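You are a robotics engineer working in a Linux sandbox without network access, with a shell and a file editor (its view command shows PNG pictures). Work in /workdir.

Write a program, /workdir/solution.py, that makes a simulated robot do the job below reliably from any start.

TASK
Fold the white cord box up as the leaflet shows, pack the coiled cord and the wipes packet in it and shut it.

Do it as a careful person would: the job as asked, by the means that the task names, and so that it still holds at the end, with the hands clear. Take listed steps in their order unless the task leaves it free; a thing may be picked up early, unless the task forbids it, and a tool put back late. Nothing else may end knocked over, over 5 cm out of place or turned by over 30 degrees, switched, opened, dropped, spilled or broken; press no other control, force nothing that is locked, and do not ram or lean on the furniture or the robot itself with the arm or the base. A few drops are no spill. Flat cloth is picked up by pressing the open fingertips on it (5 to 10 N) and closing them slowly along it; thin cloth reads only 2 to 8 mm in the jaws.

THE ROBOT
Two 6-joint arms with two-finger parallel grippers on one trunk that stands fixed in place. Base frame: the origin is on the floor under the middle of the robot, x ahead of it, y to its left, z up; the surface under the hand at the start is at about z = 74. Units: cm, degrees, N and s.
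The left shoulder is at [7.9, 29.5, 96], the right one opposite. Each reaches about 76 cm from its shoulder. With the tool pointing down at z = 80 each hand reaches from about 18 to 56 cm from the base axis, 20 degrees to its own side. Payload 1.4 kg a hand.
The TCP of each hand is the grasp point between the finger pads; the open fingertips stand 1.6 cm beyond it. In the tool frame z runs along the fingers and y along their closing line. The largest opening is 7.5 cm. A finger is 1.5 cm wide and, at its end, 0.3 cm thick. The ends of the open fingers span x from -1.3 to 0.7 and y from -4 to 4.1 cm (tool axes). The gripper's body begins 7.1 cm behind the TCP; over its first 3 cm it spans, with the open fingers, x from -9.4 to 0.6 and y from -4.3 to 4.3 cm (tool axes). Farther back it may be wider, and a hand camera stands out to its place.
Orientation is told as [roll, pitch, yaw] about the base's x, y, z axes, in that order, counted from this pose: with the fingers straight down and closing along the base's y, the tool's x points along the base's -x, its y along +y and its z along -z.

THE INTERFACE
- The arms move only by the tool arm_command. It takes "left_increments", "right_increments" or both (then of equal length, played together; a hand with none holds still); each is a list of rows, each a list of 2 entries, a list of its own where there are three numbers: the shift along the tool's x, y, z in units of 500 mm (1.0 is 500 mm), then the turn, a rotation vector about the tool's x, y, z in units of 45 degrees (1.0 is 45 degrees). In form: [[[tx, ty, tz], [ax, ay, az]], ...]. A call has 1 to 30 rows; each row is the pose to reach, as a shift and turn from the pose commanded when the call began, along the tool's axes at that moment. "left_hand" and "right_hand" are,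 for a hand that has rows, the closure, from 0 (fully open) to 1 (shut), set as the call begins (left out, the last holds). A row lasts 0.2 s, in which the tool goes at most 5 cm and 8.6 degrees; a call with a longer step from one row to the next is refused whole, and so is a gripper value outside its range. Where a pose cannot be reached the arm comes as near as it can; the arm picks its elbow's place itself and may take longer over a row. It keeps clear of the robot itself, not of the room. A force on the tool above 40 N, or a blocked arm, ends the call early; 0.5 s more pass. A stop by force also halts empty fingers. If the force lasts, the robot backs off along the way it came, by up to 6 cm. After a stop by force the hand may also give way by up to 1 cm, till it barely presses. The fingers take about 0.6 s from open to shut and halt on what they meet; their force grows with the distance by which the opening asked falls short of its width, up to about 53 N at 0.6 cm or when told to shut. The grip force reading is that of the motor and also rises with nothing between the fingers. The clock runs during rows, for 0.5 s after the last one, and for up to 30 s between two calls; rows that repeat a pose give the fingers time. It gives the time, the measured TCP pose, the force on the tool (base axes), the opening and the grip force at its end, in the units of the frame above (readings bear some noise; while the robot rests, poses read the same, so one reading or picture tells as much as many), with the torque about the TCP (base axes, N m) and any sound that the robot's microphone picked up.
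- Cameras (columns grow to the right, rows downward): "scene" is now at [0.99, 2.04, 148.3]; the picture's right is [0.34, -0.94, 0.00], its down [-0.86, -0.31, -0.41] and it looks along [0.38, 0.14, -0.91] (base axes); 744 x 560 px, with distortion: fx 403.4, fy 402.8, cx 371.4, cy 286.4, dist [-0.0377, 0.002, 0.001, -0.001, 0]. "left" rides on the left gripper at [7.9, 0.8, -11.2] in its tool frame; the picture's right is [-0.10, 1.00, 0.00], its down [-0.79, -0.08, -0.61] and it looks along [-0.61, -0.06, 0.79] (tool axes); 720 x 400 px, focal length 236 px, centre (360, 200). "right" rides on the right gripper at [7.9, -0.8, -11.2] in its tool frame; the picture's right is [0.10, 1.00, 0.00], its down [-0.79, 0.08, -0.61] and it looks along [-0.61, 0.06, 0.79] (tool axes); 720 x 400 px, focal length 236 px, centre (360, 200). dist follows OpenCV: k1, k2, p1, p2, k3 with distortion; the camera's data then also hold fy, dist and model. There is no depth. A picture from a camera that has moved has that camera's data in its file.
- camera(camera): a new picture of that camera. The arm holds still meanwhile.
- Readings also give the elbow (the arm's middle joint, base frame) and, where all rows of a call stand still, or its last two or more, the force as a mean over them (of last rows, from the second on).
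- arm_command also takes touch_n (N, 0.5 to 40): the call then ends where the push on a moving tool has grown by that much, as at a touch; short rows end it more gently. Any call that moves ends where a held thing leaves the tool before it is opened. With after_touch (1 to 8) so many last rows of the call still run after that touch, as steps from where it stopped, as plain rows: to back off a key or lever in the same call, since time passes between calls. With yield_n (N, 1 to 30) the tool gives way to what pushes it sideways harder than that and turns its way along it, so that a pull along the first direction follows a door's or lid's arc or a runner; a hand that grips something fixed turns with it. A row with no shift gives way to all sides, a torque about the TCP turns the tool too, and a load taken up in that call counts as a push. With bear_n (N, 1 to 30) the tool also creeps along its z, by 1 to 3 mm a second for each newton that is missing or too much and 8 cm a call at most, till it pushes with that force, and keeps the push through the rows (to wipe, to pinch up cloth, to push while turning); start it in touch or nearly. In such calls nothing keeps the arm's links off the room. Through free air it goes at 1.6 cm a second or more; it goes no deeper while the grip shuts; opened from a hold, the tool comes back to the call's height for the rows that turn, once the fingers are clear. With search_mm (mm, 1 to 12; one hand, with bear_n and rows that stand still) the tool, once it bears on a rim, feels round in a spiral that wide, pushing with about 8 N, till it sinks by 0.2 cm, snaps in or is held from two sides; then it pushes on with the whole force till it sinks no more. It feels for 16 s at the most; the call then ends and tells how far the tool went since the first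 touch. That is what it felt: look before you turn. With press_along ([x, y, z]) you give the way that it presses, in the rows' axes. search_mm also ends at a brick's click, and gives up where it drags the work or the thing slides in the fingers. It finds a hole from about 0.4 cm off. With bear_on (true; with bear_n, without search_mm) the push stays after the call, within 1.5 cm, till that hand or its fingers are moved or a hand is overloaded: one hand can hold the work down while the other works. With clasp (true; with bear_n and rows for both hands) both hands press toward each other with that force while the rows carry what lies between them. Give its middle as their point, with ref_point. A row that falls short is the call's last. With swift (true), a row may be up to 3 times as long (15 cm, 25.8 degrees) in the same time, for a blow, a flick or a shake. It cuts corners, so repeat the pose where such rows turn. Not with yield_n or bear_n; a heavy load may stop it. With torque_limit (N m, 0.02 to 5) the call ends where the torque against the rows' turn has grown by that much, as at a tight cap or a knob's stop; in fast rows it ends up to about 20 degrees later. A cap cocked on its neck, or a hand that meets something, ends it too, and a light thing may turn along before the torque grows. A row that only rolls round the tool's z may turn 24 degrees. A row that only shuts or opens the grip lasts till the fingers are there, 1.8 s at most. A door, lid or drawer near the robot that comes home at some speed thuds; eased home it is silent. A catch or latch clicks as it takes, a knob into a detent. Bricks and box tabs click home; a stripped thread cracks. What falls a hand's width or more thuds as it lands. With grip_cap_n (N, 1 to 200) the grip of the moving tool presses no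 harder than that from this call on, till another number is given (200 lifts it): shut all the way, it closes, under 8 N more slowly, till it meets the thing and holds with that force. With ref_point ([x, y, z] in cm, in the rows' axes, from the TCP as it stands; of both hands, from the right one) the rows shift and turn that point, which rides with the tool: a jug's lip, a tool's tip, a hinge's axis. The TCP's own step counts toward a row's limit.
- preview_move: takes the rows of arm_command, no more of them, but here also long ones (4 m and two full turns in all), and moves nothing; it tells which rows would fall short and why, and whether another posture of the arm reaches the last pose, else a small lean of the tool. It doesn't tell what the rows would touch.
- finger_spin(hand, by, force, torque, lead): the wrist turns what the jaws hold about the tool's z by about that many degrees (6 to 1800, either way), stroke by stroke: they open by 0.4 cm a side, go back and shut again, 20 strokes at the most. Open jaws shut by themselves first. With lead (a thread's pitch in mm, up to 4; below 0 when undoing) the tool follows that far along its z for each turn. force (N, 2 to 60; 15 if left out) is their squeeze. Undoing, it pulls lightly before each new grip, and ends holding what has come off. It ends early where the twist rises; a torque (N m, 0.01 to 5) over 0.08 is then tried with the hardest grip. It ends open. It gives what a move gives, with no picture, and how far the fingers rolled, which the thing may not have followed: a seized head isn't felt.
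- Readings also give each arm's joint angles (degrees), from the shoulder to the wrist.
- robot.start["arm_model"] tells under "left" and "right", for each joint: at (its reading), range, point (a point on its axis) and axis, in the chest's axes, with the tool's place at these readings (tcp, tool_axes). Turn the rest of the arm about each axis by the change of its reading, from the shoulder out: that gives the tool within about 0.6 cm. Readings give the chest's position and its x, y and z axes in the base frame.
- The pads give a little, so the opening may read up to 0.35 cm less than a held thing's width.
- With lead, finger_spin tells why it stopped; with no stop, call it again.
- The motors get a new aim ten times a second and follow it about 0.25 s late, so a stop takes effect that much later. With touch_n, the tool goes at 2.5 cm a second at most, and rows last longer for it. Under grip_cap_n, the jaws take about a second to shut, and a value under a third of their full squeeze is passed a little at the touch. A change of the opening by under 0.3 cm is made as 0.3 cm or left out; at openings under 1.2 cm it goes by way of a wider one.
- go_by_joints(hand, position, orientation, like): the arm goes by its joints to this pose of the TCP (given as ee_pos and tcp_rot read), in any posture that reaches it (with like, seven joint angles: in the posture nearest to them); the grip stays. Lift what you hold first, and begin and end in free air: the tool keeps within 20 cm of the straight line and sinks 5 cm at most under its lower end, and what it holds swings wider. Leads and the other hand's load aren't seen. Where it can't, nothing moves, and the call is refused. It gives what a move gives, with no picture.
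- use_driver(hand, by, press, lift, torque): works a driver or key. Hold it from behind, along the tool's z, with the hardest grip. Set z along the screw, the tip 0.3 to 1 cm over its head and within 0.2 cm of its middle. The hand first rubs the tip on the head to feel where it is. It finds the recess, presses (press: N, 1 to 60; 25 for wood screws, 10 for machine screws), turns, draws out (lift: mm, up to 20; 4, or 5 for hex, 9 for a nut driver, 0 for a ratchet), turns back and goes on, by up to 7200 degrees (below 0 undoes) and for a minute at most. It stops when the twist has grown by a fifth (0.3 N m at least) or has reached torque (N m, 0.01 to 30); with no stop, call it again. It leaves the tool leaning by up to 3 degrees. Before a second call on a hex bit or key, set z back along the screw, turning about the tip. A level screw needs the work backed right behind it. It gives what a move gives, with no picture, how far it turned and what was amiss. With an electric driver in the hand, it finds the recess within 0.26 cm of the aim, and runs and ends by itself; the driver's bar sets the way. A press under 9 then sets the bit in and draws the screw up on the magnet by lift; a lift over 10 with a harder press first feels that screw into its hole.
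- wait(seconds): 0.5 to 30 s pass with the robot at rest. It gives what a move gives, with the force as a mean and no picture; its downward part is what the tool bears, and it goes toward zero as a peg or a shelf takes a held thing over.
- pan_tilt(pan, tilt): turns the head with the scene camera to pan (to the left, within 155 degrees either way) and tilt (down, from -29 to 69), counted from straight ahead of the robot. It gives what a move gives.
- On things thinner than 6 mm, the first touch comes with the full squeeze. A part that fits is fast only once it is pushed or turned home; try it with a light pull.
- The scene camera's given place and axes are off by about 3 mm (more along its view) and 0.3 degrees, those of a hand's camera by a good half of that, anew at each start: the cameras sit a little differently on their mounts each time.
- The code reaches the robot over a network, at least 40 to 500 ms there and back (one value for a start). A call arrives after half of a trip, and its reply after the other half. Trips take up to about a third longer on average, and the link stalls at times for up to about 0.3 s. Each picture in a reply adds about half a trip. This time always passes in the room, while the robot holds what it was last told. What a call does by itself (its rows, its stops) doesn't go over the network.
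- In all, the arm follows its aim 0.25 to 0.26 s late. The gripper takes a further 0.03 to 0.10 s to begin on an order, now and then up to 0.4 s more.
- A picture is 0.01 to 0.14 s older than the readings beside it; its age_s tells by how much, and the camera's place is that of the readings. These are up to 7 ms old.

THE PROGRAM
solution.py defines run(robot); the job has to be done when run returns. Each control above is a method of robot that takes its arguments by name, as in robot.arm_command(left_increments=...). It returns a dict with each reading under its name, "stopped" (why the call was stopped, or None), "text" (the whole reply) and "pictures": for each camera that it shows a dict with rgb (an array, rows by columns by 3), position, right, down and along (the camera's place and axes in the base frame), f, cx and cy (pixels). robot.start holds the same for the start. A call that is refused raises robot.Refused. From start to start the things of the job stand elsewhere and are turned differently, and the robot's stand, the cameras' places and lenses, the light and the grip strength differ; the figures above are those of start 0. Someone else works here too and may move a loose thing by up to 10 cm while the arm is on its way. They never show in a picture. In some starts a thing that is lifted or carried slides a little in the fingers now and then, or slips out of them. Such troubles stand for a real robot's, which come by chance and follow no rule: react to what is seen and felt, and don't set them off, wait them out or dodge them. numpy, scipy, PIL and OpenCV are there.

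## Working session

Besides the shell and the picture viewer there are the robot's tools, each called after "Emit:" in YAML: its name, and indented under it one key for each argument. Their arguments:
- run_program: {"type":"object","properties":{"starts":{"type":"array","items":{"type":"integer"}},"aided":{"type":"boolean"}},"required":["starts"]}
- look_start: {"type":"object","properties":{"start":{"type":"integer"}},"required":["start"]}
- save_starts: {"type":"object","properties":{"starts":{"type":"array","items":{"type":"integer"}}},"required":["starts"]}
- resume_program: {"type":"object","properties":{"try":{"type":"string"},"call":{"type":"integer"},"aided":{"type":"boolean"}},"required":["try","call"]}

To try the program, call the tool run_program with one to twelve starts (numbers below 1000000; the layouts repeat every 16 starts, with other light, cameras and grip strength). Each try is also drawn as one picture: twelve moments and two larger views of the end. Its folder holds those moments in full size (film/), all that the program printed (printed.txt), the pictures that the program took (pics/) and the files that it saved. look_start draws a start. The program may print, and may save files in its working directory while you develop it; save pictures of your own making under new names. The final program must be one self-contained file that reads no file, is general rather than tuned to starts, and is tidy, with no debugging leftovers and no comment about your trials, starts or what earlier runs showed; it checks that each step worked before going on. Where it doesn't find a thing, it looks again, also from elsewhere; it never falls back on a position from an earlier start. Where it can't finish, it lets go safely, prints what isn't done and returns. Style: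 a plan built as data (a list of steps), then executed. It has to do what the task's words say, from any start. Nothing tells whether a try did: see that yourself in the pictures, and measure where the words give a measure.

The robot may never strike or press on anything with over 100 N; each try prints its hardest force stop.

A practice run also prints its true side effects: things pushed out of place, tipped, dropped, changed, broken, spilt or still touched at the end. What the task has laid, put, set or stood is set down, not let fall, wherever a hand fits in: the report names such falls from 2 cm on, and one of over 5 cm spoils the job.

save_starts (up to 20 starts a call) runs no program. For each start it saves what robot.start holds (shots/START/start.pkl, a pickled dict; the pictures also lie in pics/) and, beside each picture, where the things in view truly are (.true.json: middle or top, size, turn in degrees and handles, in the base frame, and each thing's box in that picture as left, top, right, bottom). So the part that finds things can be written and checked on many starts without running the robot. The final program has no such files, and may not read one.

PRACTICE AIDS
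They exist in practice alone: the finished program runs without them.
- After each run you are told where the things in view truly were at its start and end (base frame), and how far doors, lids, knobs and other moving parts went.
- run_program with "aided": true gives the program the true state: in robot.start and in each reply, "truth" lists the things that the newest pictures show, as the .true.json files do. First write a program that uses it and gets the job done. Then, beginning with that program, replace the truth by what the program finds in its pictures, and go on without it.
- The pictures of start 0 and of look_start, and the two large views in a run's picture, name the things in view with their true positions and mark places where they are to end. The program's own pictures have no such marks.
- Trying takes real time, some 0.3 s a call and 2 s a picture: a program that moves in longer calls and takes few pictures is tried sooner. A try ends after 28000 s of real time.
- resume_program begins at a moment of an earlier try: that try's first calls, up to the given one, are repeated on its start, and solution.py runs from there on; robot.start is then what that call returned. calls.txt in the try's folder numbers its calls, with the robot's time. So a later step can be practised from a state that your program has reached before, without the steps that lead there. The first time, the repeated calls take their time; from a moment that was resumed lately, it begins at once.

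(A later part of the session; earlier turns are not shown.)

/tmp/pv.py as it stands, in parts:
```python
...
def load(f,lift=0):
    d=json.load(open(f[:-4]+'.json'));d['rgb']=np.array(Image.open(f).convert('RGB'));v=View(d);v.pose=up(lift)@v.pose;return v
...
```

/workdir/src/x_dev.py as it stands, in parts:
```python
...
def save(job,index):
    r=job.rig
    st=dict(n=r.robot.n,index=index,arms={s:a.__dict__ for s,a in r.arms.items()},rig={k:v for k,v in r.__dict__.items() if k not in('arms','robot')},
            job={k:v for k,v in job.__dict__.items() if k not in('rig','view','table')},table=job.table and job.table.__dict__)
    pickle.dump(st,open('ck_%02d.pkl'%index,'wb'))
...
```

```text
The box is folded, packed and shut.

start 103: the program ran to its end; ended at 1103 s after 843 calls; force stops 0; side effects: none; picture: runs/092_start103/film.png
truly, at the start (base frame, cm): white cord box middle [37.6, 4.3, 74.1], turned -90.0 degrees; coiled cord middle [31.8, 30.9, 74.8], turned -27.0 degrees; white cord box inside top [37.8, 4.3, 74.3], turned -90.0 degrees; wipes packet middle [41.3, -20.2, 74.8], turned -118.0 degrees; white cord box right front ear middle [28.8, -6.5, 74.1], turned to -0.0 degrees (shut 90.0, open 0.0); white cord box wall top middle [26.3, 4.2, 74.1], turned to -0.0 degrees (shut 90.0, open 0.0); white cord box front wall middle [29.0, 4.2, 74.1], turned to -0.0 degrees (shut 90.0, open 0.0); white cord box inner wall middle [23.6, 4.2, 74.1], turned to 0.0 degrees (shut 90.0, open 0.0); white cord box right side middle [37.6, -6.5, 74.1], turned to -0.0 degrees (shut 90.0, open 0.0); white cord box left front ear middle [28.7, 15.0, 74.1], turned to -0.0 degrees (shut 90.0, open 0.0); white cord box right back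 ear middle [46.2, -6.5, 74.1], turned to 0.0 degrees (shut 90.0, open 0.0); white cord box left side middle [37.6, 15.0, 74.1], turned to -0.0 degrees (shut 90.0, open 0.0); white cord box back wall middle [46.2, 4.3, 74.1], turned to -0.0 degrees (shut 90.0, open 0.0); white cord box left back ear middle [46.1, 15.0, 74.1], turned to 0.0 degrees (shut 90.0, open 0.0); white cord box right lid wing middle [54.6, -5.4, 74.1], turned to 0.0 degrees (shut 90.0, open 0.0); white cord box lid middle [54.3, 4.3, 74.1], turned to -0.0 degrees (shut 90.0, open 0.0)
truly, at the end (base frame, cm): coiled cord middle [36.7, 4.3, 75.1], turned 157.0 degrees; white cord box inside top [34.1, 4.4, 74.3], turned 0.0 degrees; wipes packet middle [28.7, 3.5, 75.1], turned -87.0 degrees; orange patch cord middle [34.3, -36.0, 74.2]; blue patch cord middle [33.9, -45.4, 74.2]; orange plug middle [47.9, -33.6, 74.5], turned -90.0 degrees; orange plug middle [47.9, -38.4, 74.5], turned -90.0 degrees; blue plug middle [47.5, -43.0, 74.5], turned -90.0 degrees; blue plug middle [47.5, -47.8, 74.5], turned -90.0 degrees; white cord box back wall middle [34.1, 10.6, 76.5], turned to 87.4 degrees (shut 90.0, open 0.0); teal plug middle [47.9, -52.4, 74.5], turned -90.0 degrees; white cord box lid middle [34.1, 5.0, 78.7], turned to 94.1 degrees (shut 90.0, open 0.0); white cord box left lid wing middle [26.2, 4.8, 77.0], turned to 89.4 degrees (shut 90.0, open 0.0); white cord box left side middle [25.7, 4.3, 76.5], turned to 89.5 degrees (shut 90.0, open 0.0); light source middle [61.8, -46.0, 78.6], turned -90.0 degrees; white cord box wall top middle [34.1, -1.7, 78.9], turned to 82.4 degrees (shut 90.0, open 0.0)
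truly, parts that move: white cord box right front ear turns from 90 (shut) to 0 (open) degrees: -0 at the start, -9.1 to 155.4 on the way, 89.6 at the end; white cord box wall top turns from 90 (shut) to 0 (open) degrees: -0 at the start, -0 to 97.6 on the way, 82.4 at the end; white cord box front wall turns from 90 (shut) to 0 (open) degrees: -0 at the start, -0 to 93.3 on the way, 89.4 at the end; white cord box inner wall turns from 90 (shut) to 0 (open) degrees: 0 at the start, 0 to 106 on the way, 96.6 at the end; white cord box right side turns from 90 (shut) to 0 (open) degrees: -0 at the start, -0 to 138.9 on the way, 89.5 at the end; white cord box left front ear turns from 90 (shut) to 0 (open) degrees: -0 at the start, -8 to 164.5 on the way, 89.6 at the end; white cord box right back ear turns from 90 (shut) to 0 (open) degrees: 0 at the start, -9.1 to 159.1 on the way, 89.3 at the end; white cord box left side turns from 90 (shut) to 0 (open) degrees: -0 at the start, -0.2 to 138.4 on the way, 89.5 at the end
The box is folded, packed and shut.

start 104: the program ran to its end; ended at 1123 s after 819 calls; force stops 0; side effects: none; picture: runs/092_start104/film.png
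truly, at the start (base frame, cm): white cord box middle [31.4, 11.6, 74.1], turned -97.0 degrees; coiled cord middle [28.1, 36.0, 74.8], turned 48.0 degrees; white cord box inside top [31.5, 11.6, 74.3], turned -97.0 degrees; wipes packet middle [30.9, -12.9, 74.8], turned -6.0 degrees; white cord box right side middle [30.0, 0.9, 74.1], turned to -0.0 degrees (shut 90.0, open 0.0); white cord box right front ear middle [21.3, 2.0, 74.1], turned to -0.0 degrees (shut 90.0, open 0.0); white cord box left side middle [32.7, 22.3, 74.1], turned to -0.0 degrees (shut 90.0, open 0.0); white cord box left back ear middle [41.2, 21.2, 74.1], turned to 0.0 degrees (shut 90.0, open 0.0); white cord box right back ear middle [38.5, -0.1, 74.1], turned to 0.0 degrees (shut 90.0, open 0.0); white cord box left front ear middle [23.9, 23.4, 74.1], turned to -0.0 degrees (shut 90.0, open 0.0); white cord box front wall middle [22.8, 12.7, 74.1], turned to -0.0 degrees (shut 90.0, open 0.0); white cord box wall top middle [20.1, 13.0, 74.1], turned to -0.0 degrees (shut 90.0, open 0.0); white cord box left lid wing middle [49.4, 19.1, 74.1], turned to 0.0 degrees (shut 90.0, open 0.0); white cord box back wall middle [39.9, 10.6, 74.1], turned to -0.0 degrees (shut 90.0, open 0.0); white cord box inner wall middle [17.5, 13.4, 74.1], turned to 0.0 degrees (shut 90.0, open 0.0); white cord box right lid wing middle [47.0, -0.1, 74.1], turned to 0.0 degrees (shut 90.0, open 0.0)
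truly, at the end (base frame, cm): coiled cord middle [36.3, 4.4, 75.1], turned -13.0 degrees; white cord box inside top [33.8, 4.3, 74.3], turned 1.0 degrees; orange patch cord middle [29.3, -31.0, 74.2]; blue patch cord middle [28.9, -40.4, 74.2]; blue plug middle [42.5, -38.0, 74.5], turned -90.0 degrees; orange plug middle [42.9, -33.4, 74.5], turned -90.0 degrees; orange plug middle [42.9, -28.6, 74.5], turned -90.0 degrees; blue plug middle [42.5, -42.8, 74.5], turned -90.0 degrees; teal plug middle [42.9, -47.4, 74.5], turned -90.0 degrees; white cord box back wall middle [33.7, 10.5, 76.5], turned to 87.4 degrees (shut 90.0, open 0.0); light source middle [56.8, -41.0, 78.6], turned -90.0 degrees; white cord box lid middle [33.7, 4.8, 78.6], turned to 94.5 degrees (shut 90.0, open 0.0); white cord box left lid wing middle [25.8, 4.5, 76.9], turned to 88.9 degrees (shut 90.0, open 0.0); green plug middle [42.5, -61.6, 74.5], turned -90.0 degrees; white cord box left side middle [25.3, 4.0, 76.5], turned to 89.6 degrees (shut 90.0, open 0.0); white cord box wall top middle [33.8, -1.9, 78.9], turned to 82.5 degrees (shut 90.0, open 0.0)
truly, parts that move: white cord box right side turns from 90 (shut) to 0 (open) degrees: -0 at the start, -0 to 139.4 on the way, 89.6 at the end; white cord box right front ear turns from 90 (shut) to 0 (open) degrees: -0 at the start, -10.3 to 157.8 on the way, 89.6 at the end; white cord box left side turns from 90 (shut) to 0 (open) degrees: -0 at the start, -0.2 to 138.6 on the way, 89.6 at the end; white cord box left back ear turns from 90 (shut) to 0 (open) degrees: 0 at the start, -8.6 to 159.6 on the way, 89.3 at the end; white cord box right back ear turns from 90 (shut) to 0 (open) degrees: 0 at the start, -10.3 to 161.9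 on the way, 89.3 at the end; white cord box left front ear turns from 90 (shut) to 0 (open) degrees: -0 at the start, -8.6 to 163.3 on the way, 89.6 at the end; white cord box front wall turns from 90 (shut) to 0 (open) degrees: -0 at the start, -0 to 92.8 on the way, 89.4 at the end; white cord box wall top turns from 90 (shut) to 0 (open) degrees: -0 at the start, -0 to 98.1 on the way, 82.5 at the end
The box is folded, packed and shut.

start 105: the program ran to its end; ended at 1373 s after 813 calls; force stops 0; side effects: none; picture: runs/092_start105/film.png
truly, at the start (base frame, cm): white cord box middle [29.4, 15.6, 74.1], turned -108.0 degrees; coiled cord middle [49.0, 33.3, 74.8], turned -151.0 degrees; white cord box inside top [29.6, 15.5, 74.3], turned -108.0 degrees; wipes packet middle [22.5, -16.3, 74.8], turned -30.0 degrees; white cord box right side middle [26.0, 5.4, 74.1], turned to 0.0 degrees (shut 90.0, open 0.0); white cord box right back ear middle [34.1, 2.7, 74.1], turned to 0.0 degrees (shut 90.0, open 0.0); white cord box right front ear middle [17.6, 8.2, 74.1], turned to -0.0 degrees (shut 90.0, open 0.0); white cord box left front ear middle [24.4, 28.6, 74.1], turned to -0.0 degrees (shut 90.0, open 0.0); white cord box right lid wing middle [42.5, 1.0, 74.1], turned to 0.0 degrees (shut 90.0, open 0.0); white cord box left side middle [32.8, 25.8, 74.1], turned to -0.0 degrees (shut 90.0, open 0.0); white cord box back wall middle [37.6, 12.8, 74.1], turned to -0.0 degrees (shut 90.0, open 0.0); white cord box front wall middle [21.2, 18.3, 74.1], turned to -0.0 degrees (shut 90.0, open 0.0); white cord box wall top middle [18.7, 19.1, 74.1], turned to -0.0 degrees (shut 90.0, open 0.0); white cord box left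 back ear middle [40.9, 23.1, 74.1], turned to 0.0 degrees (shut 90.0, open 0.0); white cord box lid middle [45.3, 10.3, 74.1], turned to -0.0 degrees (shut 90.0, open 0.0); white cord box inner wall middle [16.1, 20.0, 74.1], turned to -0.0 degrees (shut 90.0, open 0.0)
truly, at the end (base frame, cm): coiled cord middle [36.6, 2.8, 75.1], turned 154.0 degrees; white cord box inside top [33.8, 3.2, 74.3], turned 0.0 degrees; wipes packet middle [28.8, 2.5, 75.1], turned 90.0 degrees; blue patch cord middle [28.9, -40.4, 74.2]; orange patch cord middle [29.3, -31.0, 74.2]; blue plug middle [42.5, -38.0, 74.5], turned -90.0 degrees; orange plug middle [42.9, -33.4, 74.5], turned -90.0 degrees; blue plug middle [42.5, -42.8, 74.5], turned -90.0 degrees; orange plug middle [42.9, -28.6, 74.5], turned -90.0 degrees; teal plug middle [42.9, -47.4, 74.5], turned -90.0 degrees; white cord box back wall middle [33.8, 9.4, 76.5], turned to 87.4 degrees (shut 90.0, open 0.0); light source middle [56.8, -41.0, 78.6], turned -90.0 degrees; white cord box lid middle [33.8, 3.7, 78.7], turned to 93.8 degrees (shut 90.0, open 0.0); green plug middle [42.5, -61.6, 74.5], turned -90.0 degrees; white cord box left lid wing middle [25.8, 3.5, 77.0], turned to 88.9 degrees (shut 90.0, open 0.0); white cord box left side middle [25.4, 3.0, 76.5], turned to 89.4 degrees (shut 90.0, open 0.0)
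truly, parts that move: white cord box right side turns from 90 (shut) to 0 (open) degrees: 0 at the start, 0 to 139 on the way, 89.4 at the end; white cord box right back ear turns from 90 (shut) to 0 (open) degrees: 0 at the start, -9.3 to 162.9 on the way, 89.3 at the end; white cord box right front ear turns from 90 (shut) to 0 (open) degrees: -0 at the start, -9.4 to 159.6 on the way, 89.6 at the end; white cord box left front ear turns from 90 (shut) to 0 (open) degrees: -0 at the start, -7.7 to 162.3 on the way, 89.6 at the end; white cord box right lid wing turns from 90 (shut) to 0 (open) degrees: 0 at the start, -0.3 to 150.1 on the way, 88.5 at the end; white cord box left side turns from 90 (shut) to 0 (open) degrees: -0 at the start, -0.2 to 138.2 on the way, 89.4 at the end; white cord box back wall turns from 90 (shut) to 0 (open) degrees: -0 at the start, -10.3 to 90.5 on the way, 87.4 at the end; white cord box front wall turns from 90 (shut) to 0 (open) degrees: -0 at the start, -0 to 95 on the way, 89.4 at the end
The box is folded, packed and shut.

start 106: the program ran to its end; ended at 1338 s after 838 calls; force stops 0; side effects: none; picture: runs/092_start106/film.png
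truly, at the start (base frame, cm): white cord box middle [36.4, -3.4, 74.1], turned -107.0 degrees; coiled cord middle [42.6, 20.0, 74.8], turned -80.0 degrees; white cord box inside top [36.6, -3.4, 74.3], turned -107.0 degrees; wipes packet middle [38.6, -26.6, 74.8], turned -45.0 degrees; white cord box left front ear middle [31.0, 9.4, 74.1], turned to -0.0 degrees (shut 90.0, open 0.0); white cord box right side middle [33.3, -13.7, 74.1], turned to -0.0 degrees (shut 90.0, open 0.0); white cord box left side middle [39.5, 6.9, 74.1], turned to -0.0 degrees (shut 90.0, open 0.0); white cord box right back ear middle [41.6, -16.1, 74.1], turned to 0.0 degrees (shut 90.0, open 0.0); white cord box front wall middle [28.1, -0.9, 74.1], turned to -0.0 degrees (shut 90.0, open 0.0); white cord box wall top middle [25.6, -0.2, 74.1], turned to -0.0 degrees (shut 90.0, open 0.0); white cord box inner wall middle [23.0, 0.6, 74.1], turned to 0.0 degrees (shut 90.0, open 0.0); white cord box right front ear middle [24.9, -11.2, 74.1], turned to -0.0 degrees (shut 90.0, open 0.0); white cord box right lid wing middle [50.0, -17.5, 74.1], turned to 0.0 degrees (shut 90.0, open 0.0); white cord box left back ear middle [47.7, 4.5, 74.1], turned to 0.0 degrees (shut 90.0, open 0.0); white cord box back wall middle [44.7, -5.8, 74.1], turned to -0.0 degrees (shut 90.0, open 0.0); white cord box lid middle [52.4, -8.1, 74.1], turned to -0.0 degrees (shut 90.0, open 0.0)
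truly, at the end (base frame, cm): coiled cord middle [37.1, 3.9, 75.1], turned 162.0 degrees; white cord box inside top [34.4, 4.1, 74.3], turned 0.0 degrees; orange patch cord middle [29.3, -46.0, 74.2]; orange plug middle [42.9, -43.6, 74.5], turned -90.0 degrees; orange plug middle [42.9, -48.4, 74.5], turned -90.0 degrees; blue patch cord middle [28.9, -55.4, 74.2]; blue plug middle [42.5, -53.0, 74.5], turned -90.0 degrees; white cord box back wall middle [34.4, 10.3, 76.5], turned to 87.4 degrees (shut 90.0, open 0.0); blue plug middle [42.5, -57.8, 74.5], turned -90.0 degrees; white cord box lid middle [34.4, 4.6, 78.6], turned to 94.6 degrees (shut 90.0, open 0.0); white cord box left lid wing middle [26.4, 4.4, 76.9], turned to 89.0 degrees (shut 90.0, open 0.0); teal plug middle [42.9, -62.4, 74.5], turned -90.0 degrees; light source middle [56.8, -56.0, 78.6], turned -90.0 degrees; white cord box left side middle [25.9, 3.9, 76.5], turned to 89.6 degrees (shut 90.0, open 0.0); white cord box wall top middle [34.4, -2.0, 78.9], turned to 82.5 degrees (shut 90.0, open 0.0); white cord box front wall middle [34.4, -2.4, 76.5], turned to 89.4 degrees (shut 90.0, open 0.0)
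truly, parts that move: white cord box left front ear turns from 90 (shut) to 0 (open) degrees: -0 at the start, -9.4 to 161.9 on the way, 89.6 at the end; white cord box right side turns from 90 (shut) to 0 (open) degrees: -0 at the start, -0 to 140.4 on the way, 89.6 at the end; white cord box left side turns from 90 (shut) to 0 (open) degrees: -0 at the start, -0.2 to 139 on the way, 89.6 at the end; white cord box right back ear turns from 90 (shut) to 0 (open) degrees: 0 at the start, -12.2 to 161.9 on the way, 89.3 at the end; white cord box front wall turns from 90 (shut) to 0 (open) degrees: -0 at the start, -0 to 92.7 on the way, 89.4 at the end; white cord box wall top turns from 90 (shut) to 0 (open) degrees: -0 at the start, -0 to 97.2 on the way, 82.5 at the end; white cord box inner wall turns from 90 (shut) to 0 (open) degrees: 0 at the start, 0 to 108.4 on the way, 96.5 at the end; white cord box right front ear turns from 90 (shut) to 0 (open) degrees: -0 at the start, -12.2 to 154.3 on the way, 89.6 at the end
The box is folded, packed and shut.

start 107: the program ran to its end; ended at 1103 s after 823 calls; force stops 0; side effects: none; picture: runs/092_start107/film.png
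truly, at the start (base frame, cm): white cord box middle [29.5, -6.8, 74.1], turned -79.0 degrees; coiled cord middle [46.8, 16.6, 74.8], turned 171.0 degrees; white cord box inside top [29.6, -6.8, 74.3], turned -79.0 degrees; wipes packet middle [26.5, -30.4, 74.8], turned 140.0 degrees; white cord box left side middle [27.3, 3.8, 74.1], turned to 0.0 degrees (shut 90.0, open 0.0); white cord box right side middle [31.6, -17.3, 74.1], turned to -0.0 degrees (shut 90.0, open 0.0); white cord box right back ear middle [40.0, -15.6, 74.1], turned to 0.0 degrees (shut 90.0, open 0.0); white cord box left front ear middle [18.7, 2.0, 74.1], turned to -0.0 degrees (shut 90.0, open 0.0); white cord box left back ear middle [35.7, 5.4, 74.1], turned to 0.0 degrees (shut 90.0, open 0.0); white cord box right front ear middle [22.9, -19.1, 74.1], turned to -0.0 degrees (shut 90.0, open 0.0); white cord box front wall middle [21.0, -8.5, 74.1], turned to -0.0 degrees (shut 90.0, open 0.0); white cord box back wall middle [37.9, -5.1, 74.1], turned to -0.0 degrees (shut 90.0, open 0.0); white cord box wall top middle [18.4, -9.0, 74.1], turned to -0.0 degrees (shut 90.0, open 0.0); white cord box right lid wing middle [48.1, -12.9, 74.1], turned to 0.0 degrees (shut 90.0, open 0.0); white cord box left lid wing middle [44.2, 6.1, 74.1], turned to 0.0 degrees (shut 90.0, open 0.0); white cord box inner wall middle [15.8, -9.6, 74.1], turned to -0.0 degrees (shut 90.0, open 0.0)
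truly, at the end (base frame, cm): coiled cord middle [36.5, 4.4, 75.1], turned -9.0 degrees; white cord box inside top [33.8, 4.0, 74.3], turned 0.0 degrees; orange patch cord middle [29.3, -46.0, 74.2]; orange plug middle [42.9, -43.6, 74.5], turned -90.0 degrees; orange plug middle [42.9, -48.4, 74.5], turned -90.0 degrees; blue patch cord middle [28.9, -55.4, 74.2]; blue plug middle [42.5, -53.0, 74.5], turned -90.0 degrees; white cord box back wall middle [33.8, 10.2, 76.5], turned to 87.5 degrees (shut 90.0, open 0.0); blue plug middle [42.5, -57.8, 74.5], turned -90.0 degrees; white cord box lid middle [33.8, 4.5, 78.6], turned to 95.0 degrees (shut 90.0, open 0.0); white cord box left lid wing middle [25.8, 4.3, 76.9], turned to 88.7 degrees (shut 90.0, open 0.0); white cord box left side middle [25.4, 3.8, 76.5], turned to 89.7 degrees (shut 90.0, open 0.0); teal plug middle [42.9, -62.4, 74.5], turned -90.0 degrees; white cord box wall top middle [33.8, -2.1, 78.9], turned to 80.6 degrees (shut 90.0, open 0.0); light source middle [56.8, -56.0, 78.6], turned -90.0 degrees; white cord box right lid wing middle [41.8, 4.4, 76.9], turned to 88.3 degrees (shut 90.0, open 0.0)
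truly, parts that move: white cord box left side turns from 90 (shut) to 0 (open) degrees: 0 at the start, -0.2 to 138 on the way, 89.7 at the end; white cord box right side turns from 90 (shut) to 0 (open) degrees: -0 at the start, -0 to 139.3 on the way, 89.7 at the end; white cord box right back ear turns from 90 (shut) to 0 (open) degrees: 0 at the start, -9.9 to 159.2 on the way, 89.3 at the end; white cord box left front ear turns from 90 (shut) to 0 (open) degrees: -0 at the start, -7.2 to 163.8 on the way, 89.6 at the end; white cord box left back ear turns from 90 (shut) to 0 (open) degrees: 0 at the start, -7.2 to 163.6 on the way, 89.3 at the end; white cord box right front ear turns from 90 (shut) to 0 (open) degrees: -0 at the start, -9.9 to 158.1 on the way, 89.6 at the end; white cord box front wall turns from 90 (shut) to 0 (open) degrees: -0 at the start, -0 to 92.9 on the way, 89.5 at the end; white cord box back wall turns from 90 (shut) to 0 (open) degrees: -0 at the start, -8.4 to 90.5 on the way, 87.5 at the end
The box is folded, packed and shut.

start 108: the program ran to its end; ended at 1145 s after 856 calls; force stops 0; side effects: none; picture: runs/092_start108/film.png
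truly, at the start (base frame, cm): white cord box middle [33.0, 5.1, 74.1], turned -98.0 degrees; coiled cord middle [42.6, 23.3, 74.8], turned 98.0 degrees; white cord box inside top [33.1, 5.1, 74.3], turned -98.0 degrees; wipes packet middle [34.7, -21.9, 74.8], turned 41.0 degrees; blue patch cord middle [33.9, -45.4, 74.2]; blue plug middle [47.5, -47.8, 74.5], turned -90.0 degrees; teal plug middle [47.9, -52.4, 74.5], turned -90.0 degrees; orange patch cord middle [34.3, -36.0, 74.2]; blue plug middle [47.5, -43.0, 74.5], turned -90.0 degrees; orange plug middle [47.9, -38.4, 74.5], turned -90.0 degrees; green plug middle [47.5, -66.6, 74.5], turned -90.0 degrees; orange plug middle [47.9, -33.6, 74.5], turned -90.0 degrees; purple patch cord middle [34.3, -73.6, 74.2]; light source middle [61.8, -46.0, 78.6], turned -90.0 degrees; purple plug middle [47.9, -71.2, 74.5], turned -90.0 degrees; purple plug middle [47.9, -76.0, 74.5], turned -90.0 degrees
truly, at the end (base frame, cm): coiled cord middle [36.3, 3.5, 75.1], turned -14.0 degrees; white cord box inside top [33.7, 3.4, 74.3], turned 0.0 degrees; orange patch cord middle [34.3, -36.0, 74.2]; blue patch cord middle [33.9, -45.4, 74.2]; orange plug middle [47.9, -38.4, 74.5], turned -90.0 degrees; orange plug middle [47.9, -33.6, 74.5], turned -90.0 degrees; blue plug middle [47.5, -43.0, 74.5], turned -90.0 degrees; blue plug middle [47.5, -47.8, 74.5], turned -90.0 degrees; white cord box back wall middle [33.7, 9.6, 76.5], turned to 87.4 degrees (shut 90.0, open 0.0); teal plug middle [47.9, -52.4, 74.5], turned -90.0 degrees; white cord box lid middle [33.7, 4.0, 78.7], turned to 94.4 degrees (shut 90.0, open 0.0); white cord box left lid wing middle [25.7, 3.7, 76.9], turned to 89.0 degrees (shut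 90.0, open 0.0); white cord box left side middle [25.3, 3.2, 76.5], turned to 89.5 degrees (shut 90.0, open 0.0); light source middle [61.8, -46.0, 78.6], turned -90.0 degrees; white cord box wall top middle [33.8, -2.7, 78.9], turned to 82.6 degrees (shut 90.0, open 0.0); white cord box right lid wing middle [41.7, 3.8, 76.9], turned to 88.4 degrees (shut 90.0, open 0.0)
truly, parts that move: white cord box left front ear turns from 90 (shut) to 0 (open) degrees: -0 at the start, -6.6 to 163.7 on the way, 89.6 at the end; white cord box left side turns from 90 (shut) to 0 (open) degrees: 0 at the start, -0.2 to 137.7 on the way, 89.5 at the end; white cord box left back ear turns from 90 (shut) to 0 (open) degrees: 0 at the start, -6.6 to 165.2 on the way, 89.3 at the end; white cord box front wall turns from 90 (shut) to 0 (open) degrees: -0 at the start, -0 to 93.1 on the way, 89.4 at the end; white cord box wall top turns from 90 (shut) to 0 (open) degrees: -0 at the start, -0 to 97.6 on the way, 82.6 at the end; white cord box back wall turns from 90 (shut) to 0 (open) degrees: -0 at the start, -9 to 90.6 on the way, 87.4 at the end; white cord box left lid wing turns from 90 (shut) to 0 (open) degrees: 0 at the start, 0 to 152 on the way, 89 at the end; white cord box lid turns from 90 (shut) to 0 (open) degrees: -0 at the start, -5.2 to 94.4 on the way, 94.4 at the end
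The box is folded, packed and shut.

start 109: the program ran to its end; ended at 1234 s after 850 calls; force stops 0; side effects: none; picture: runs/092_start109/film.png
truly, at the start (base frame, cm): white cord box middle [33.7, -0.2, 74.1], turned -86.0 degrees; coiled cord middle [42.0, 29.0, 74.8], turned -109.0 degrees; white cord box inside top [33.8, -0.2, 74.3], turned -86.0 degrees; wipes packet middle [37.1, -25.8, 74.8], turned 27.0 degrees; white cord box right side middle [34.4, -10.9, 74.1], turned to -0.0 degrees (shut 90.0, open 0.0); white cord box right back ear middle [42.9, -10.3, 74.1], turned to 0.0 degrees (shut 90.0, open 0.0); white cord box right front ear middle [25.5, -11.5, 74.1], turned to -0.0 degrees (shut 90.0, open 0.0); white cord box right lid wing middle [51.3, -8.7, 74.1], turned to 0.0 degrees (shut 90.0, open 0.0); white cord box back wall middle [42.3, 0.4, 74.1], turned to -0.0 degrees (shut 90.0, open 0.0); white cord box front wall middle [25.0, -0.8, 74.1], turned to -0.0 degrees (shut 90.0, open 0.0); white cord box left side middle [32.9, 10.6, 74.1], turned to -0.0 degrees (shut 90.0, open 0.0); white cord box left front ear middle [24.1, 10.0, 74.1], turned to -0.0 degrees (shut 90.0, open 0.0); white cord box wall top middle [22.4, -0.9, 74.1], turned to -0.0 degrees (shut 90.0, open 0.0); white cord box inner wall middle [19.7, -1.1, 74.1], turned to 0.0 degrees (shut 90.0, open 0.0); white cord box left back ear middle [41.5, 11.1, 74.1], turned to 0.0 degrees (shut 90.0, open 0.0); white cord box lid middle [50.3, 0.9, 74.1], turned to -0.0 degrees (shut 90.0, open 0.0)
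truly, at the end (base frame, cm): coiled cord middle [35.8, 3.9, 75.1], turned 162.0 degrees; white cord box inside top [33.5, 3.8, 74.3], turned 0.0 degrees; orange patch cord middle [29.3, -41.0, 74.2]; orange plug middle [42.9, -38.6, 74.5], turned -90.0 degrees; blue patch cord middle [28.9, -50.4, 74.2]; orange plug middle [42.9, -43.4, 74.5], turned -90.0 degrees; blue plug middle [42.5, -48.0, 74.5], turned -90.0 degrees; blue plug middle [42.5, -52.8, 74.5], turned -90.0 degrees; white cord box back wall middle [33.5, 10.0, 76.5], turned to 87.3 degrees (shut 90.0, open 0.0); teal plug middle [42.9, -57.4, 74.5], turned -90.0 degrees; white cord box lid middle [33.5, 4.3, 78.8], turned to 93.5 degrees (shut 90.0, open 0.0); light source middle [56.8, -51.0, 78.6], turned -90.0 degrees; white cord box left lid wing middle [25.5, 4.1, 77.0], turned to 88.9 degrees (shut 90.0, open 0.0); white cord box left side middle [25.1, 3.6, 76.5], turned to 89.4 degrees (shut 90.0, open 0.0); white cord box wall top middle [33.5, -2.4, 78.9], turned to 83.4 degrees (shut 90.0, open 0.0); white cord box right lid wing middle [41.5, 4.0, 77.0], turned to 87.7 degrees (shut 90.0, open 0.0)
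truly, parts that move: white cord box right side turns from 90 (shut) to 0 (open) degrees: -0 at the start, -0 to 139.3 on the way, 89.4 at the end; white cord box right back ear turns from 90 (shut) to 0 (open) degrees: 0 at the start, -9.9 to 161 on the way, 89.3 at the end; white cord box right front ear turns from 90 (shut) to 0 (open) degrees: -0 at the start, -9.9 to 156 on the way, 89.6 at the end; white cord box right lid wing turns from 90 (shut) to 0 (open) degrees: 0 at the start, -0.5 to 147 on the way, 87.7 at the end; white cord box back wall turns from 90 (shut) to 0 (open) degrees: -0 at the start, -13 to 90.6 on the way, 87.3 at the end; white cord box front wall turns from 90 (shut) to 0 (open) degrees: -0 at the start, -0 to 93.1 on the way, 89.4 at the end; white cord box left side turns from 90 (shut) to 0 (open) degrees: -0 at the start, -0.2 to 138.3 on the way, 89.4 at the end; white cord box left front ear turns from 90 (shut) to 0 (open) degrees: -0 at the start, -7.8 to 163.5 on the way, 89.6 at the end
Could not gauge the left hand in steep poses: a move was cut short: stopped in row 7 (left hand): the held thing left the tool; the commanded pose is now the measured one.
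The box is folded, packed and shut.

start 110: the program ran to its end; ended at 1418 s after 828 calls; force stops 0; side effects: none; picture: runs/092_start110/film.png
truly, at the start (base frame, cm): white cord box middle [28.1, 5.0, 74.1], turned -97.0 degrees; coiled cord middle [41.5, 25.6, 74.8], turned 137.0 degrees; white cord box inside top [28.2, 5.0, 74.3], turned -97.0 degrees; wipes packet middle [34.0, -15.7, 74.8], turned -133.0 degrees; white cord box left side middle [29.4, 15.7, 74.1], turned to 0.0 degrees (shut 90.0, open 0.0); white cord box left back ear middle [37.9, 14.6, 74.1], turned to 0.0 degrees (shut 90.0, open 0.0); blue patch cord middle [28.9, -45.4, 74.2]; white cord box left front ear middle [20.7, 16.8, 74.1], turned to -0.0 degrees (shut 90.0, open 0.0); orange patch cord middle [29.3, -36.0, 74.2]; white cord box left lid wing middle [46.2, 12.4, 74.1], turned to 0.0 degrees (shut 90.0, open 0.0); white cord box back wall middle [36.6, 3.9, 74.1], turned to -0.0 degrees (shut 90.0, open 0.0); blue plug middle [42.5, -43.0, 74.5], turned -90.0 degrees; blue plug middle [42.5, -47.8, 74.5], turned -90.0 degrees; orange plug middle [42.9, -38.4, 74.5], turned -90.0 degrees; white cord box front wall middle [19.5, 6.1, 74.1], turned to -0.0 degrees (shut 90.0, open 0.0); orange plug middle [42.9, -33.6, 74.5], turned -90.0 degrees
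truly, at the end (base frame, cm): coiled cord middle [36.3, 2.5, 75.1], turned -17.0 degrees; white cord box inside top [33.6, 2.8, 74.3], turned 0.0 degrees; orange patch cord middle [29.3, -36.0, 74.2]; blue patch cord middle [28.9, -45.4, 74.2]; orange plug middle [42.9, -38.4, 74.5], turned -90.0 degrees; orange plug middle [42.9, -33.6, 74.5], turned -90.0 degrees; blue plug middle [42.5, -43.0, 74.5], turned -90.0 degrees; blue plug middle [42.5, -47.8, 74.5], turned -90.0 degrees; teal plug middle [42.9, -52.4, 74.5], turned -90.0 degrees; white cord box back wall middle [33.6, 9.0, 76.5], turned to 87.5 degrees (shut 90.0, open 0.0); light source middle [56.8, -46.0, 78.6], turned -90.0 degrees; white cord box lid middle [33.6, 3.4, 78.6], turned to 94.9 degrees (shut 90.0, open 0.0); white cord box left lid wing middle [25.6, 3.2, 76.9], turned to 89.2 degrees (shut 90.0, open 0.0); white cord box wall top middle [33.6, -3.3, 78.9], turned to 83.7 degrees (shut 90.0, open 0.0); white cord box left side middle [25.2, 2.7, 76.5], turned to 89.6 degrees (shut 90.0, open 0.0); white cord box front wall middle [33.6, -3.6, 76.5], turned to 89.4 degrees (shut 90.0, open 0.0)
truly, parts that move: white cord box left side turns from 90 (shut) to 0 (open) degrees: 0 at the start, -0.2 to 139.1 on the way, 89.6 at the end; white cord box left back ear turns from 90 (shut) to 0 (open) degrees: 0 at the start, -9.5 to 164.5 on the way, 89.3 at the end; white cord box left front ear turns from 90 (shut) to 0 (open) degrees: -0 at the start, -9.5 to 164.1 on the way, 89.6 at the end; white cord box left lid wing turns from 90 (shut) to 0 (open) degrees: 0 at the start, 0 to 153 on the way, 89.2 at the end; white cord box back wall turns from 90 (shut) to 0 (open) degrees: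 -0 at the start, -8.3 to 90.6 on the way, 87.5 at the end; white cord box front wall turns from 90 (shut) to 0 (open) degrees: -0 at the start, -0 to 93.6 on the way, 89.4 at the end; white cord box lid turns from 90 (shut) to 0 (open) degrees: -0 at the start, -5 to 94.9 on the way, 94.9 at the end; white cord box lid flap turns from 90 (shut) to 0 (open) degrees: 0 at the start, -16.6 to 112.1 on the way, 84.7 at the end
The box is folded, packed and shut.

start 111: the program ran to its end; ended at 1171 s after 849 calls; force stops 0; side effects: none; picture: runs/092_start111/film.png
truly, at the start (base frame, cm): white cord box middle [33.9, 4.4, 74.1], turned -108.0 degrees; coiled cord middle [43.9, 28.2, 74.8], turned -123.0 degrees; white cord box inside top [34.0, 4.3, 74.3], turned -108.0 degrees; wipes packet middle [33.1, -24.5, 74.8], turned 44.0 degrees; white cord box right side middle [30.5, -5.8, 74.1], turned to 0.0 degrees (shut 90.0, open 0.0); white cord box right back ear middle [38.7, -8.5, 74.1], turned to 0.0 degrees (shut 90.0, open 0.0); white cord box right front ear middle [22.1, -3.1, 74.1], turned to -0.0 degrees (shut 90.0, open 0.0); white cord box left front ear middle [28.8, 17.4, 74.1], turned to -0.0 degrees (shut 90.0, open 0.0); white cord box right lid wing middle [47.0, -10.1, 74.1], turned to 0.0 degrees (shut 90.0, open 0.0); white cord box left side middle [37.2, 14.6, 74.1], turned to -0.0 degrees (shut 90.0, open 0.0); white cord box back wall middle [42.1, 1.7, 74.1], turned to -0.0 degrees (shut 90.0, open 0.0); white cord box front wall middle [25.7, 7.1, 74.1], turned to -0.0 degrees (shut 90.0, open 0.0); white cord box wall top middle [23.1, 7.9, 74.1], turned to -0.0 degrees (shut 90.0, open 0.0);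 white cord box inner wall middle [20.6, 8.7, 74.1], turned to -0.0 degrees (shut 90.0, open 0.0); white cord box lid middle [49.8, -0.8, 74.1], turned to -0.0 degrees (shut 90.0, open 0.0); white cord box left back ear middle [45.4, 12.0, 74.1], turned to 0.0 degrees (shut 90.0, open 0.0)
truly, at the end (base frame, cm): coiled cord middle [37.5, 3.2, 75.1], turned 154.0 degrees; white cord box inside top [34.5, 3.5, 74.3], turned 0.0 degrees; orange patch cord middle [34.3, -41.0, 74.2]; blue patch cord middle [33.9, -50.4, 74.2]; orange plug middle [47.9, -38.6, 74.5], turned -90.0 degrees; orange plug middle [47.9, -43.4, 74.5], turned -90.0 degrees; blue plug middle [47.5, -48.0, 74.5], turned -90.0 degrees; white cord box back wall middle [34.5, 9.7, 76.5], turned to 87.4 degrees (shut 90.0, open 0.0); blue plug middle [47.5, -52.8, 74.5], turned -90.0 degrees; white cord box lid middle [34.5, 4.0, 78.7], turned to 94.1 degrees (shut 90.0, open 0.0); teal plug middle [47.9, -57.4, 74.5], turned -90.0 degrees; white cord box left lid wing middle [26.5, 3.8, 77.0], turned to 88.8 degrees (shut 90.0, open 0.0); white cord box left side middle [26.1, 3.3, 76.5], turned to 89.5 degrees (shut 90.0, open 0.0); white cord box wall top middle [34.5, -2.7, 78.9], turned to 81.9 degrees (shut 90.0, open 0.0); white cord box right lid wing middle [42.5, 3.8, 77.0], turned to 87.7 degrees (shut 90.0, open 0.0); white cord box front wall middle [34.5, -3.0, 76.5], turned to 89.4 degrees (shut 90.0, open 0.0)
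truly, parts that move: white cord box right side turns from 90 (shut) to 0 (open) degrees: 0 at the start, 0 to 138.7 on the way, 89.5 at the end; white cord box right back ear turns from 90 (shut) to 0 (open) degrees: 0 at the start, -8.6 to 156.4 on the way, 89.3 at the end; white cord box right front ear turns from 90 (shut) to 0 (open) degrees: -0 at the start, -8.6 to 157.4 on the way, 89.6 at the end; white cord box left front ear turns from 90 (shut) to 0 (open) degrees: -0 at the start, -8 to 163.6 on the way, 89.6 at the end; white cord box right lid wing turns from 90 (shut) to 0 (open) degrees: 0 at the start, -0.3 to 149.1 on the way, 87.7 at the end; white cord box left side turns from 90 (shut) to 0 (open) degrees: -0 at the start, -0.2 to 138.4 on the way, 89.5 at the end; white cord box back wall turns from 90 (shut) to 0 (open) degrees: -0 at the start, -11.8 to 90.6 on the way, 87.4 at the end; white cord box front wall turns from 90 (shut) to 0 (open) degrees: -0 at the start, -0 to 93.1 on the way, 89.4 at the end
The box is folded, packed and shut.
```

```bash
cd /workdir && ls runs/092_start100 runs/092_start100/film && ls runs/092_start100/pics | tail -30 && cat mos.py && cat src/i_plan.py
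```

```text
runs/092_start100:
calls.txt
film
film.png
pics
printed.txt
solution.py

runs/092_start100/film:
00_0s.png
01_176s.png
02_467s.png
03_622s.png
04_843s.png
05_955s.png
06_1036s.png
07_1114s.png
08_1204s.png
09_1263s.png
10_1375s.png
11_1420s.png
685_scene.json
685_scene.png
707_scene.json
707_scene.png
708_scene.json
708_scene.png
712_left.json
712_left.png
722_scene.json
722_scene.png
731_scene.json
731_scene.png
732_scene.json
732_scene.png
736_right.json
736_right.png
745_scene.json
745_scene.png
752_scene.json
752_scene.png
753_scene.json
753_scene.png
754_scene.json
754_scene.png
756_scene.json
756_scene.png
854_scene.json
854_scene.png
872_scene.json
872_scene.png
import sys,glob
from PIL import Image,ImageDraw
# usage: mos.py cols scale files...
cols=int(sys.argv[1]);sc=float(sys.argv[2]);F=sys.argv[3:]
ims=[]
for f in F:
    im=Image.open(f).convert('RGB')
    if im.size==(720,400): im=im.rotate(180)
    im=im.resize((int(im.width*sc),int(im.height*sc)),Image.LANCZOS); ImageDraw.Draw(im).text((3,3),f.split('/')[-1],fill=(255,255,0)); ims.append(im)
w=max(i.width for i in ims);rows=[ims[k:k+cols] for k in range(0,len(ims),cols)]
H=sum(max(i.height for i in r) for r in rows)
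out=Image.new('RGB',(w*cols,H));y=0
for r in rows:
    for k,i in enumerate(r): out.paste(i,(k*w,y))
    y+=max(i.height for i in r)
out.save('/workdir/v/a.png')


# ---------------------------------------------------------------- the plan

ATTEMPTS = 4
PLAN = [
    # what is done, where the box has to stand for it, how, and with what
    ("find the blank, the cord and the wipes", None, Job.survey),
    ("gauge the left hand", None, Job.gauge_hand, "left"),
    ("gauge the right hand", None, Job.gauge_hand, "right"),
    ("gauge the left hand in steep poses", "flat", Job.sight_hand, "left", STEEP_SIGHTS),
    ("gauge the right hand in steep poses", "flat", Job.sight_hand, "right", STEEP_SIGHTS),
    ("fold up the right side", "flat", Job.fold_side, "right"),
    ("fold up the left side", "flat", Job.fold_side, "left"),
    ("fold in the right back ear", "flat", Job.fold_ear, "right", "back"),
    ("fold in the left back ear", "flat", Job.fold_ear, "left", "back"),
    ("fold in the left front ear", "sideways", Job.fold_ear, "left", "front"),
    ("fold in the right front ear", "sideways", Job.fold_ear, "right", "front"),
    ("roll the front wall over the ears till its tabs click", "sideways", Job.close_front),
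    ("raise the back wall and the lid", "farther out", Job.raise_lid),
    ("fold the lid's right wing", "farther out", Job.fold_wing, "right"),
    ("fold the lid's left wing", "farther out", Job.fold_wing, "left"),
    ("fold the lid's flap", "packing", Job.fold_flap),
    ("pack the cord", "packing", Job.pack, "cord"),
    ("pack the wipes", "packing", Job.pack, "wipes"),
    ("leave room for the lid's wings", "packing", Job.tidy_cord),
    ("shut the lid", "packing", Job.shut_lid),
]


def goes_through(job, words, action, *arguments):
    try:
        action(job, *arguments)
        return True
    except (Failure, job.rig.robot.Refused) as failure:
        print("Could not %s: %s." % (words, failure))
        return False


def attempt(job, words, place, action, *arguments):
    """Try a step once. Tells if it worked; if not, the hands have let go and stand aside."""
    if (place is None or goes_through(job, words, Job.arrange, place)) and goes_through(job, words, action, *arguments):
        job.guesses, job.rig.berth = [], BERTH
        return True
    any(goes_through(job, "let go", Job.let_go) for _ in range(ATTEMPTS))
    for side in HANDS:
        goes_through(job, "take the %s hand aside" % side, Job.go_home, side)
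    return False


def execute(job, plan):
    for index, step in enumerate(plan):
        if not any(attempt(job, *step) for _ in range(ATTEMPTS)):
            print("Not done: %s." % "; ".join(words for words, *_ in plan[index:]))
            return
    print("The box is folded, packed and shut.")


def run(robot):
    execute(Job(robot), PLAN)
```

View /workdir/runs/092_start100/film.png

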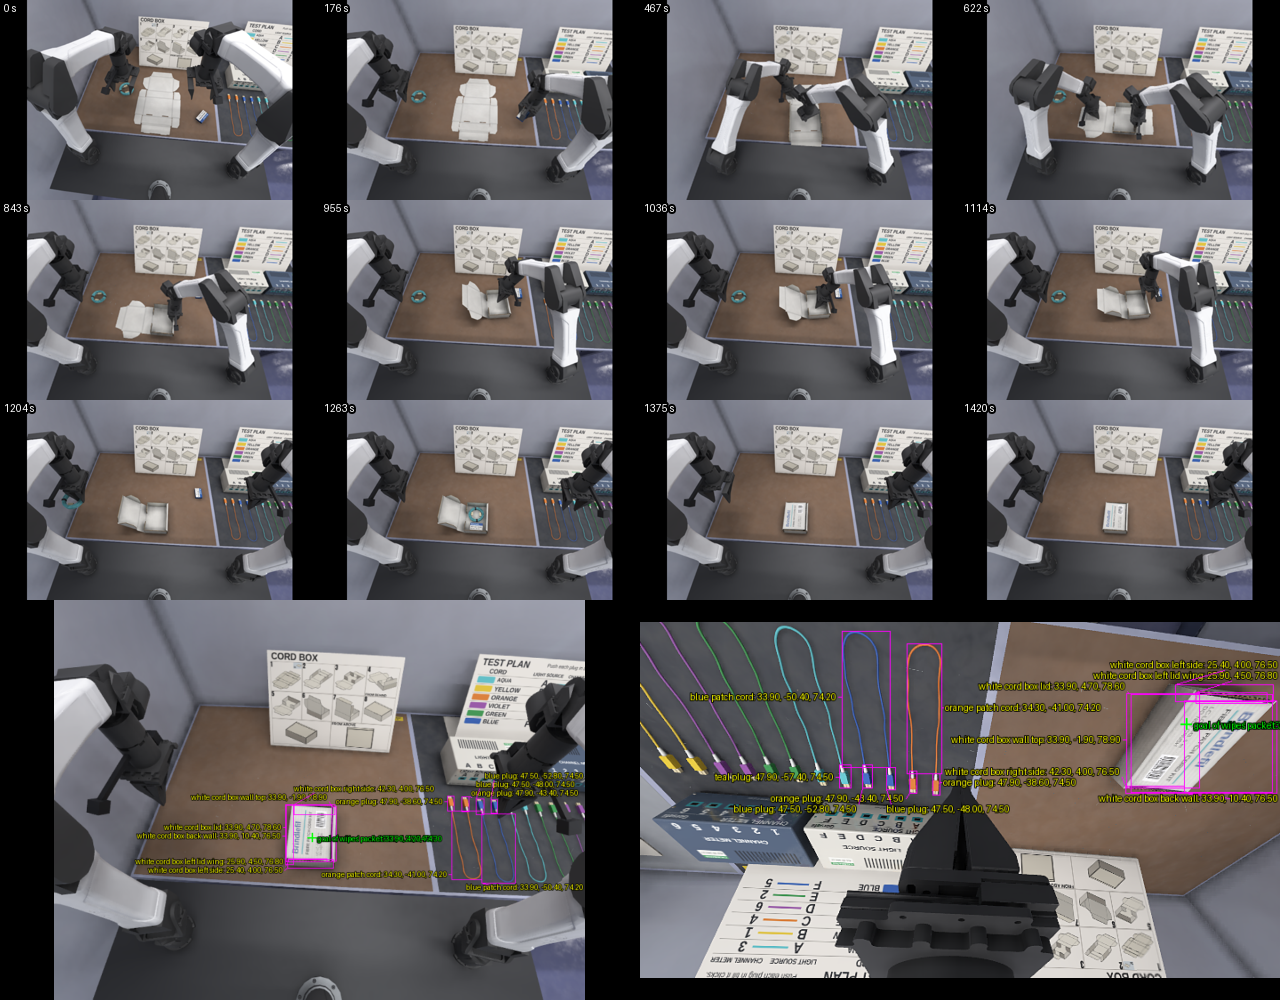

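```bash
cd /workdir && cat > endmos.py <<'E'
import sys,glob,json
import numpy as np
from PIL import Image,ImageDraw
runs=sys.argv[1:]
tiles=[]
for r in runs:
    F=sorted(glob.glob(r+'/pics/*_scene.png'),key=lambda f:int(f.split('/')[-1].split('_')[0]))
    n=[int(f.split('/')[-1].split('_')[0]) for f in F]
    # last picture before the long gap of the tuck
    k=max(i for i in range(len(n)-1) if n[i+1]-n[i]>45)
    row=[]
    for f in (F[k],F[-1]):
        c=json.load(open(f[:-3]+'json'))
        c=c.get('camera',c) if 'position' not in c else c
        p=np.array([35,7,76])-np.array(c['position'])
        x=p@c['right']/(p@c['along'])*c['f']+c['cx'];y=p@c['down']/(p@c['along'])*c['f']+c['cy']
        im=Image.open(f).convert('RGB').crop((int(x-105),int(y-80),int(x+105),int(y+80))).resize((315,240),Image.LANCZOS)
        ImageDraw.Draw(im).text((3,3),r.split('/')[-1]+' '+f.split('/')[-1],fill=(255,255,0))
        tiles.append(im)
cols=4
out=Image.new('RGB',(315*cols,240*((len(tiles)+cols-1)//cols)))
for i,t in enumerate(tiles): out.paste(t,(315*(i%cols),240*(i//cols)))
out.save('v/a.png')
E
python3 endmos.py runs/092_start1* && for s in 100 109; do echo == $s; grep -n -i -E "left the tool|thud|sound" runs/092_start$s/calls.txt | head; done; grep -c -i thud runs/092_start*/calls.txt; head -5 runs/092_start100/calls.txt | cut -c1-300
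```

```text
== 100
== 109
runs/092_start100/calls.txt:0
runs/092_start101/calls.txt:0
runs/092_start102/calls.txt:0
runs/092_start103/calls.txt:0
runs/092_start104/calls.txt:0
runs/092_start105/calls.txt:0
runs/092_start106/calls.txt:0
runs/092_start107/calls.txt:0
runs/092_start108/calls.txt:0
runs/092_start109/calls.txt:0
runs/092_start110/calls.txt:0
runs/092_start111/calls.txt:0
1 2.1 s arm_command
2 3.5 s pan_tilt
3 4.9 s wait
4 5.3 s camera
5 6.3 s camera
```

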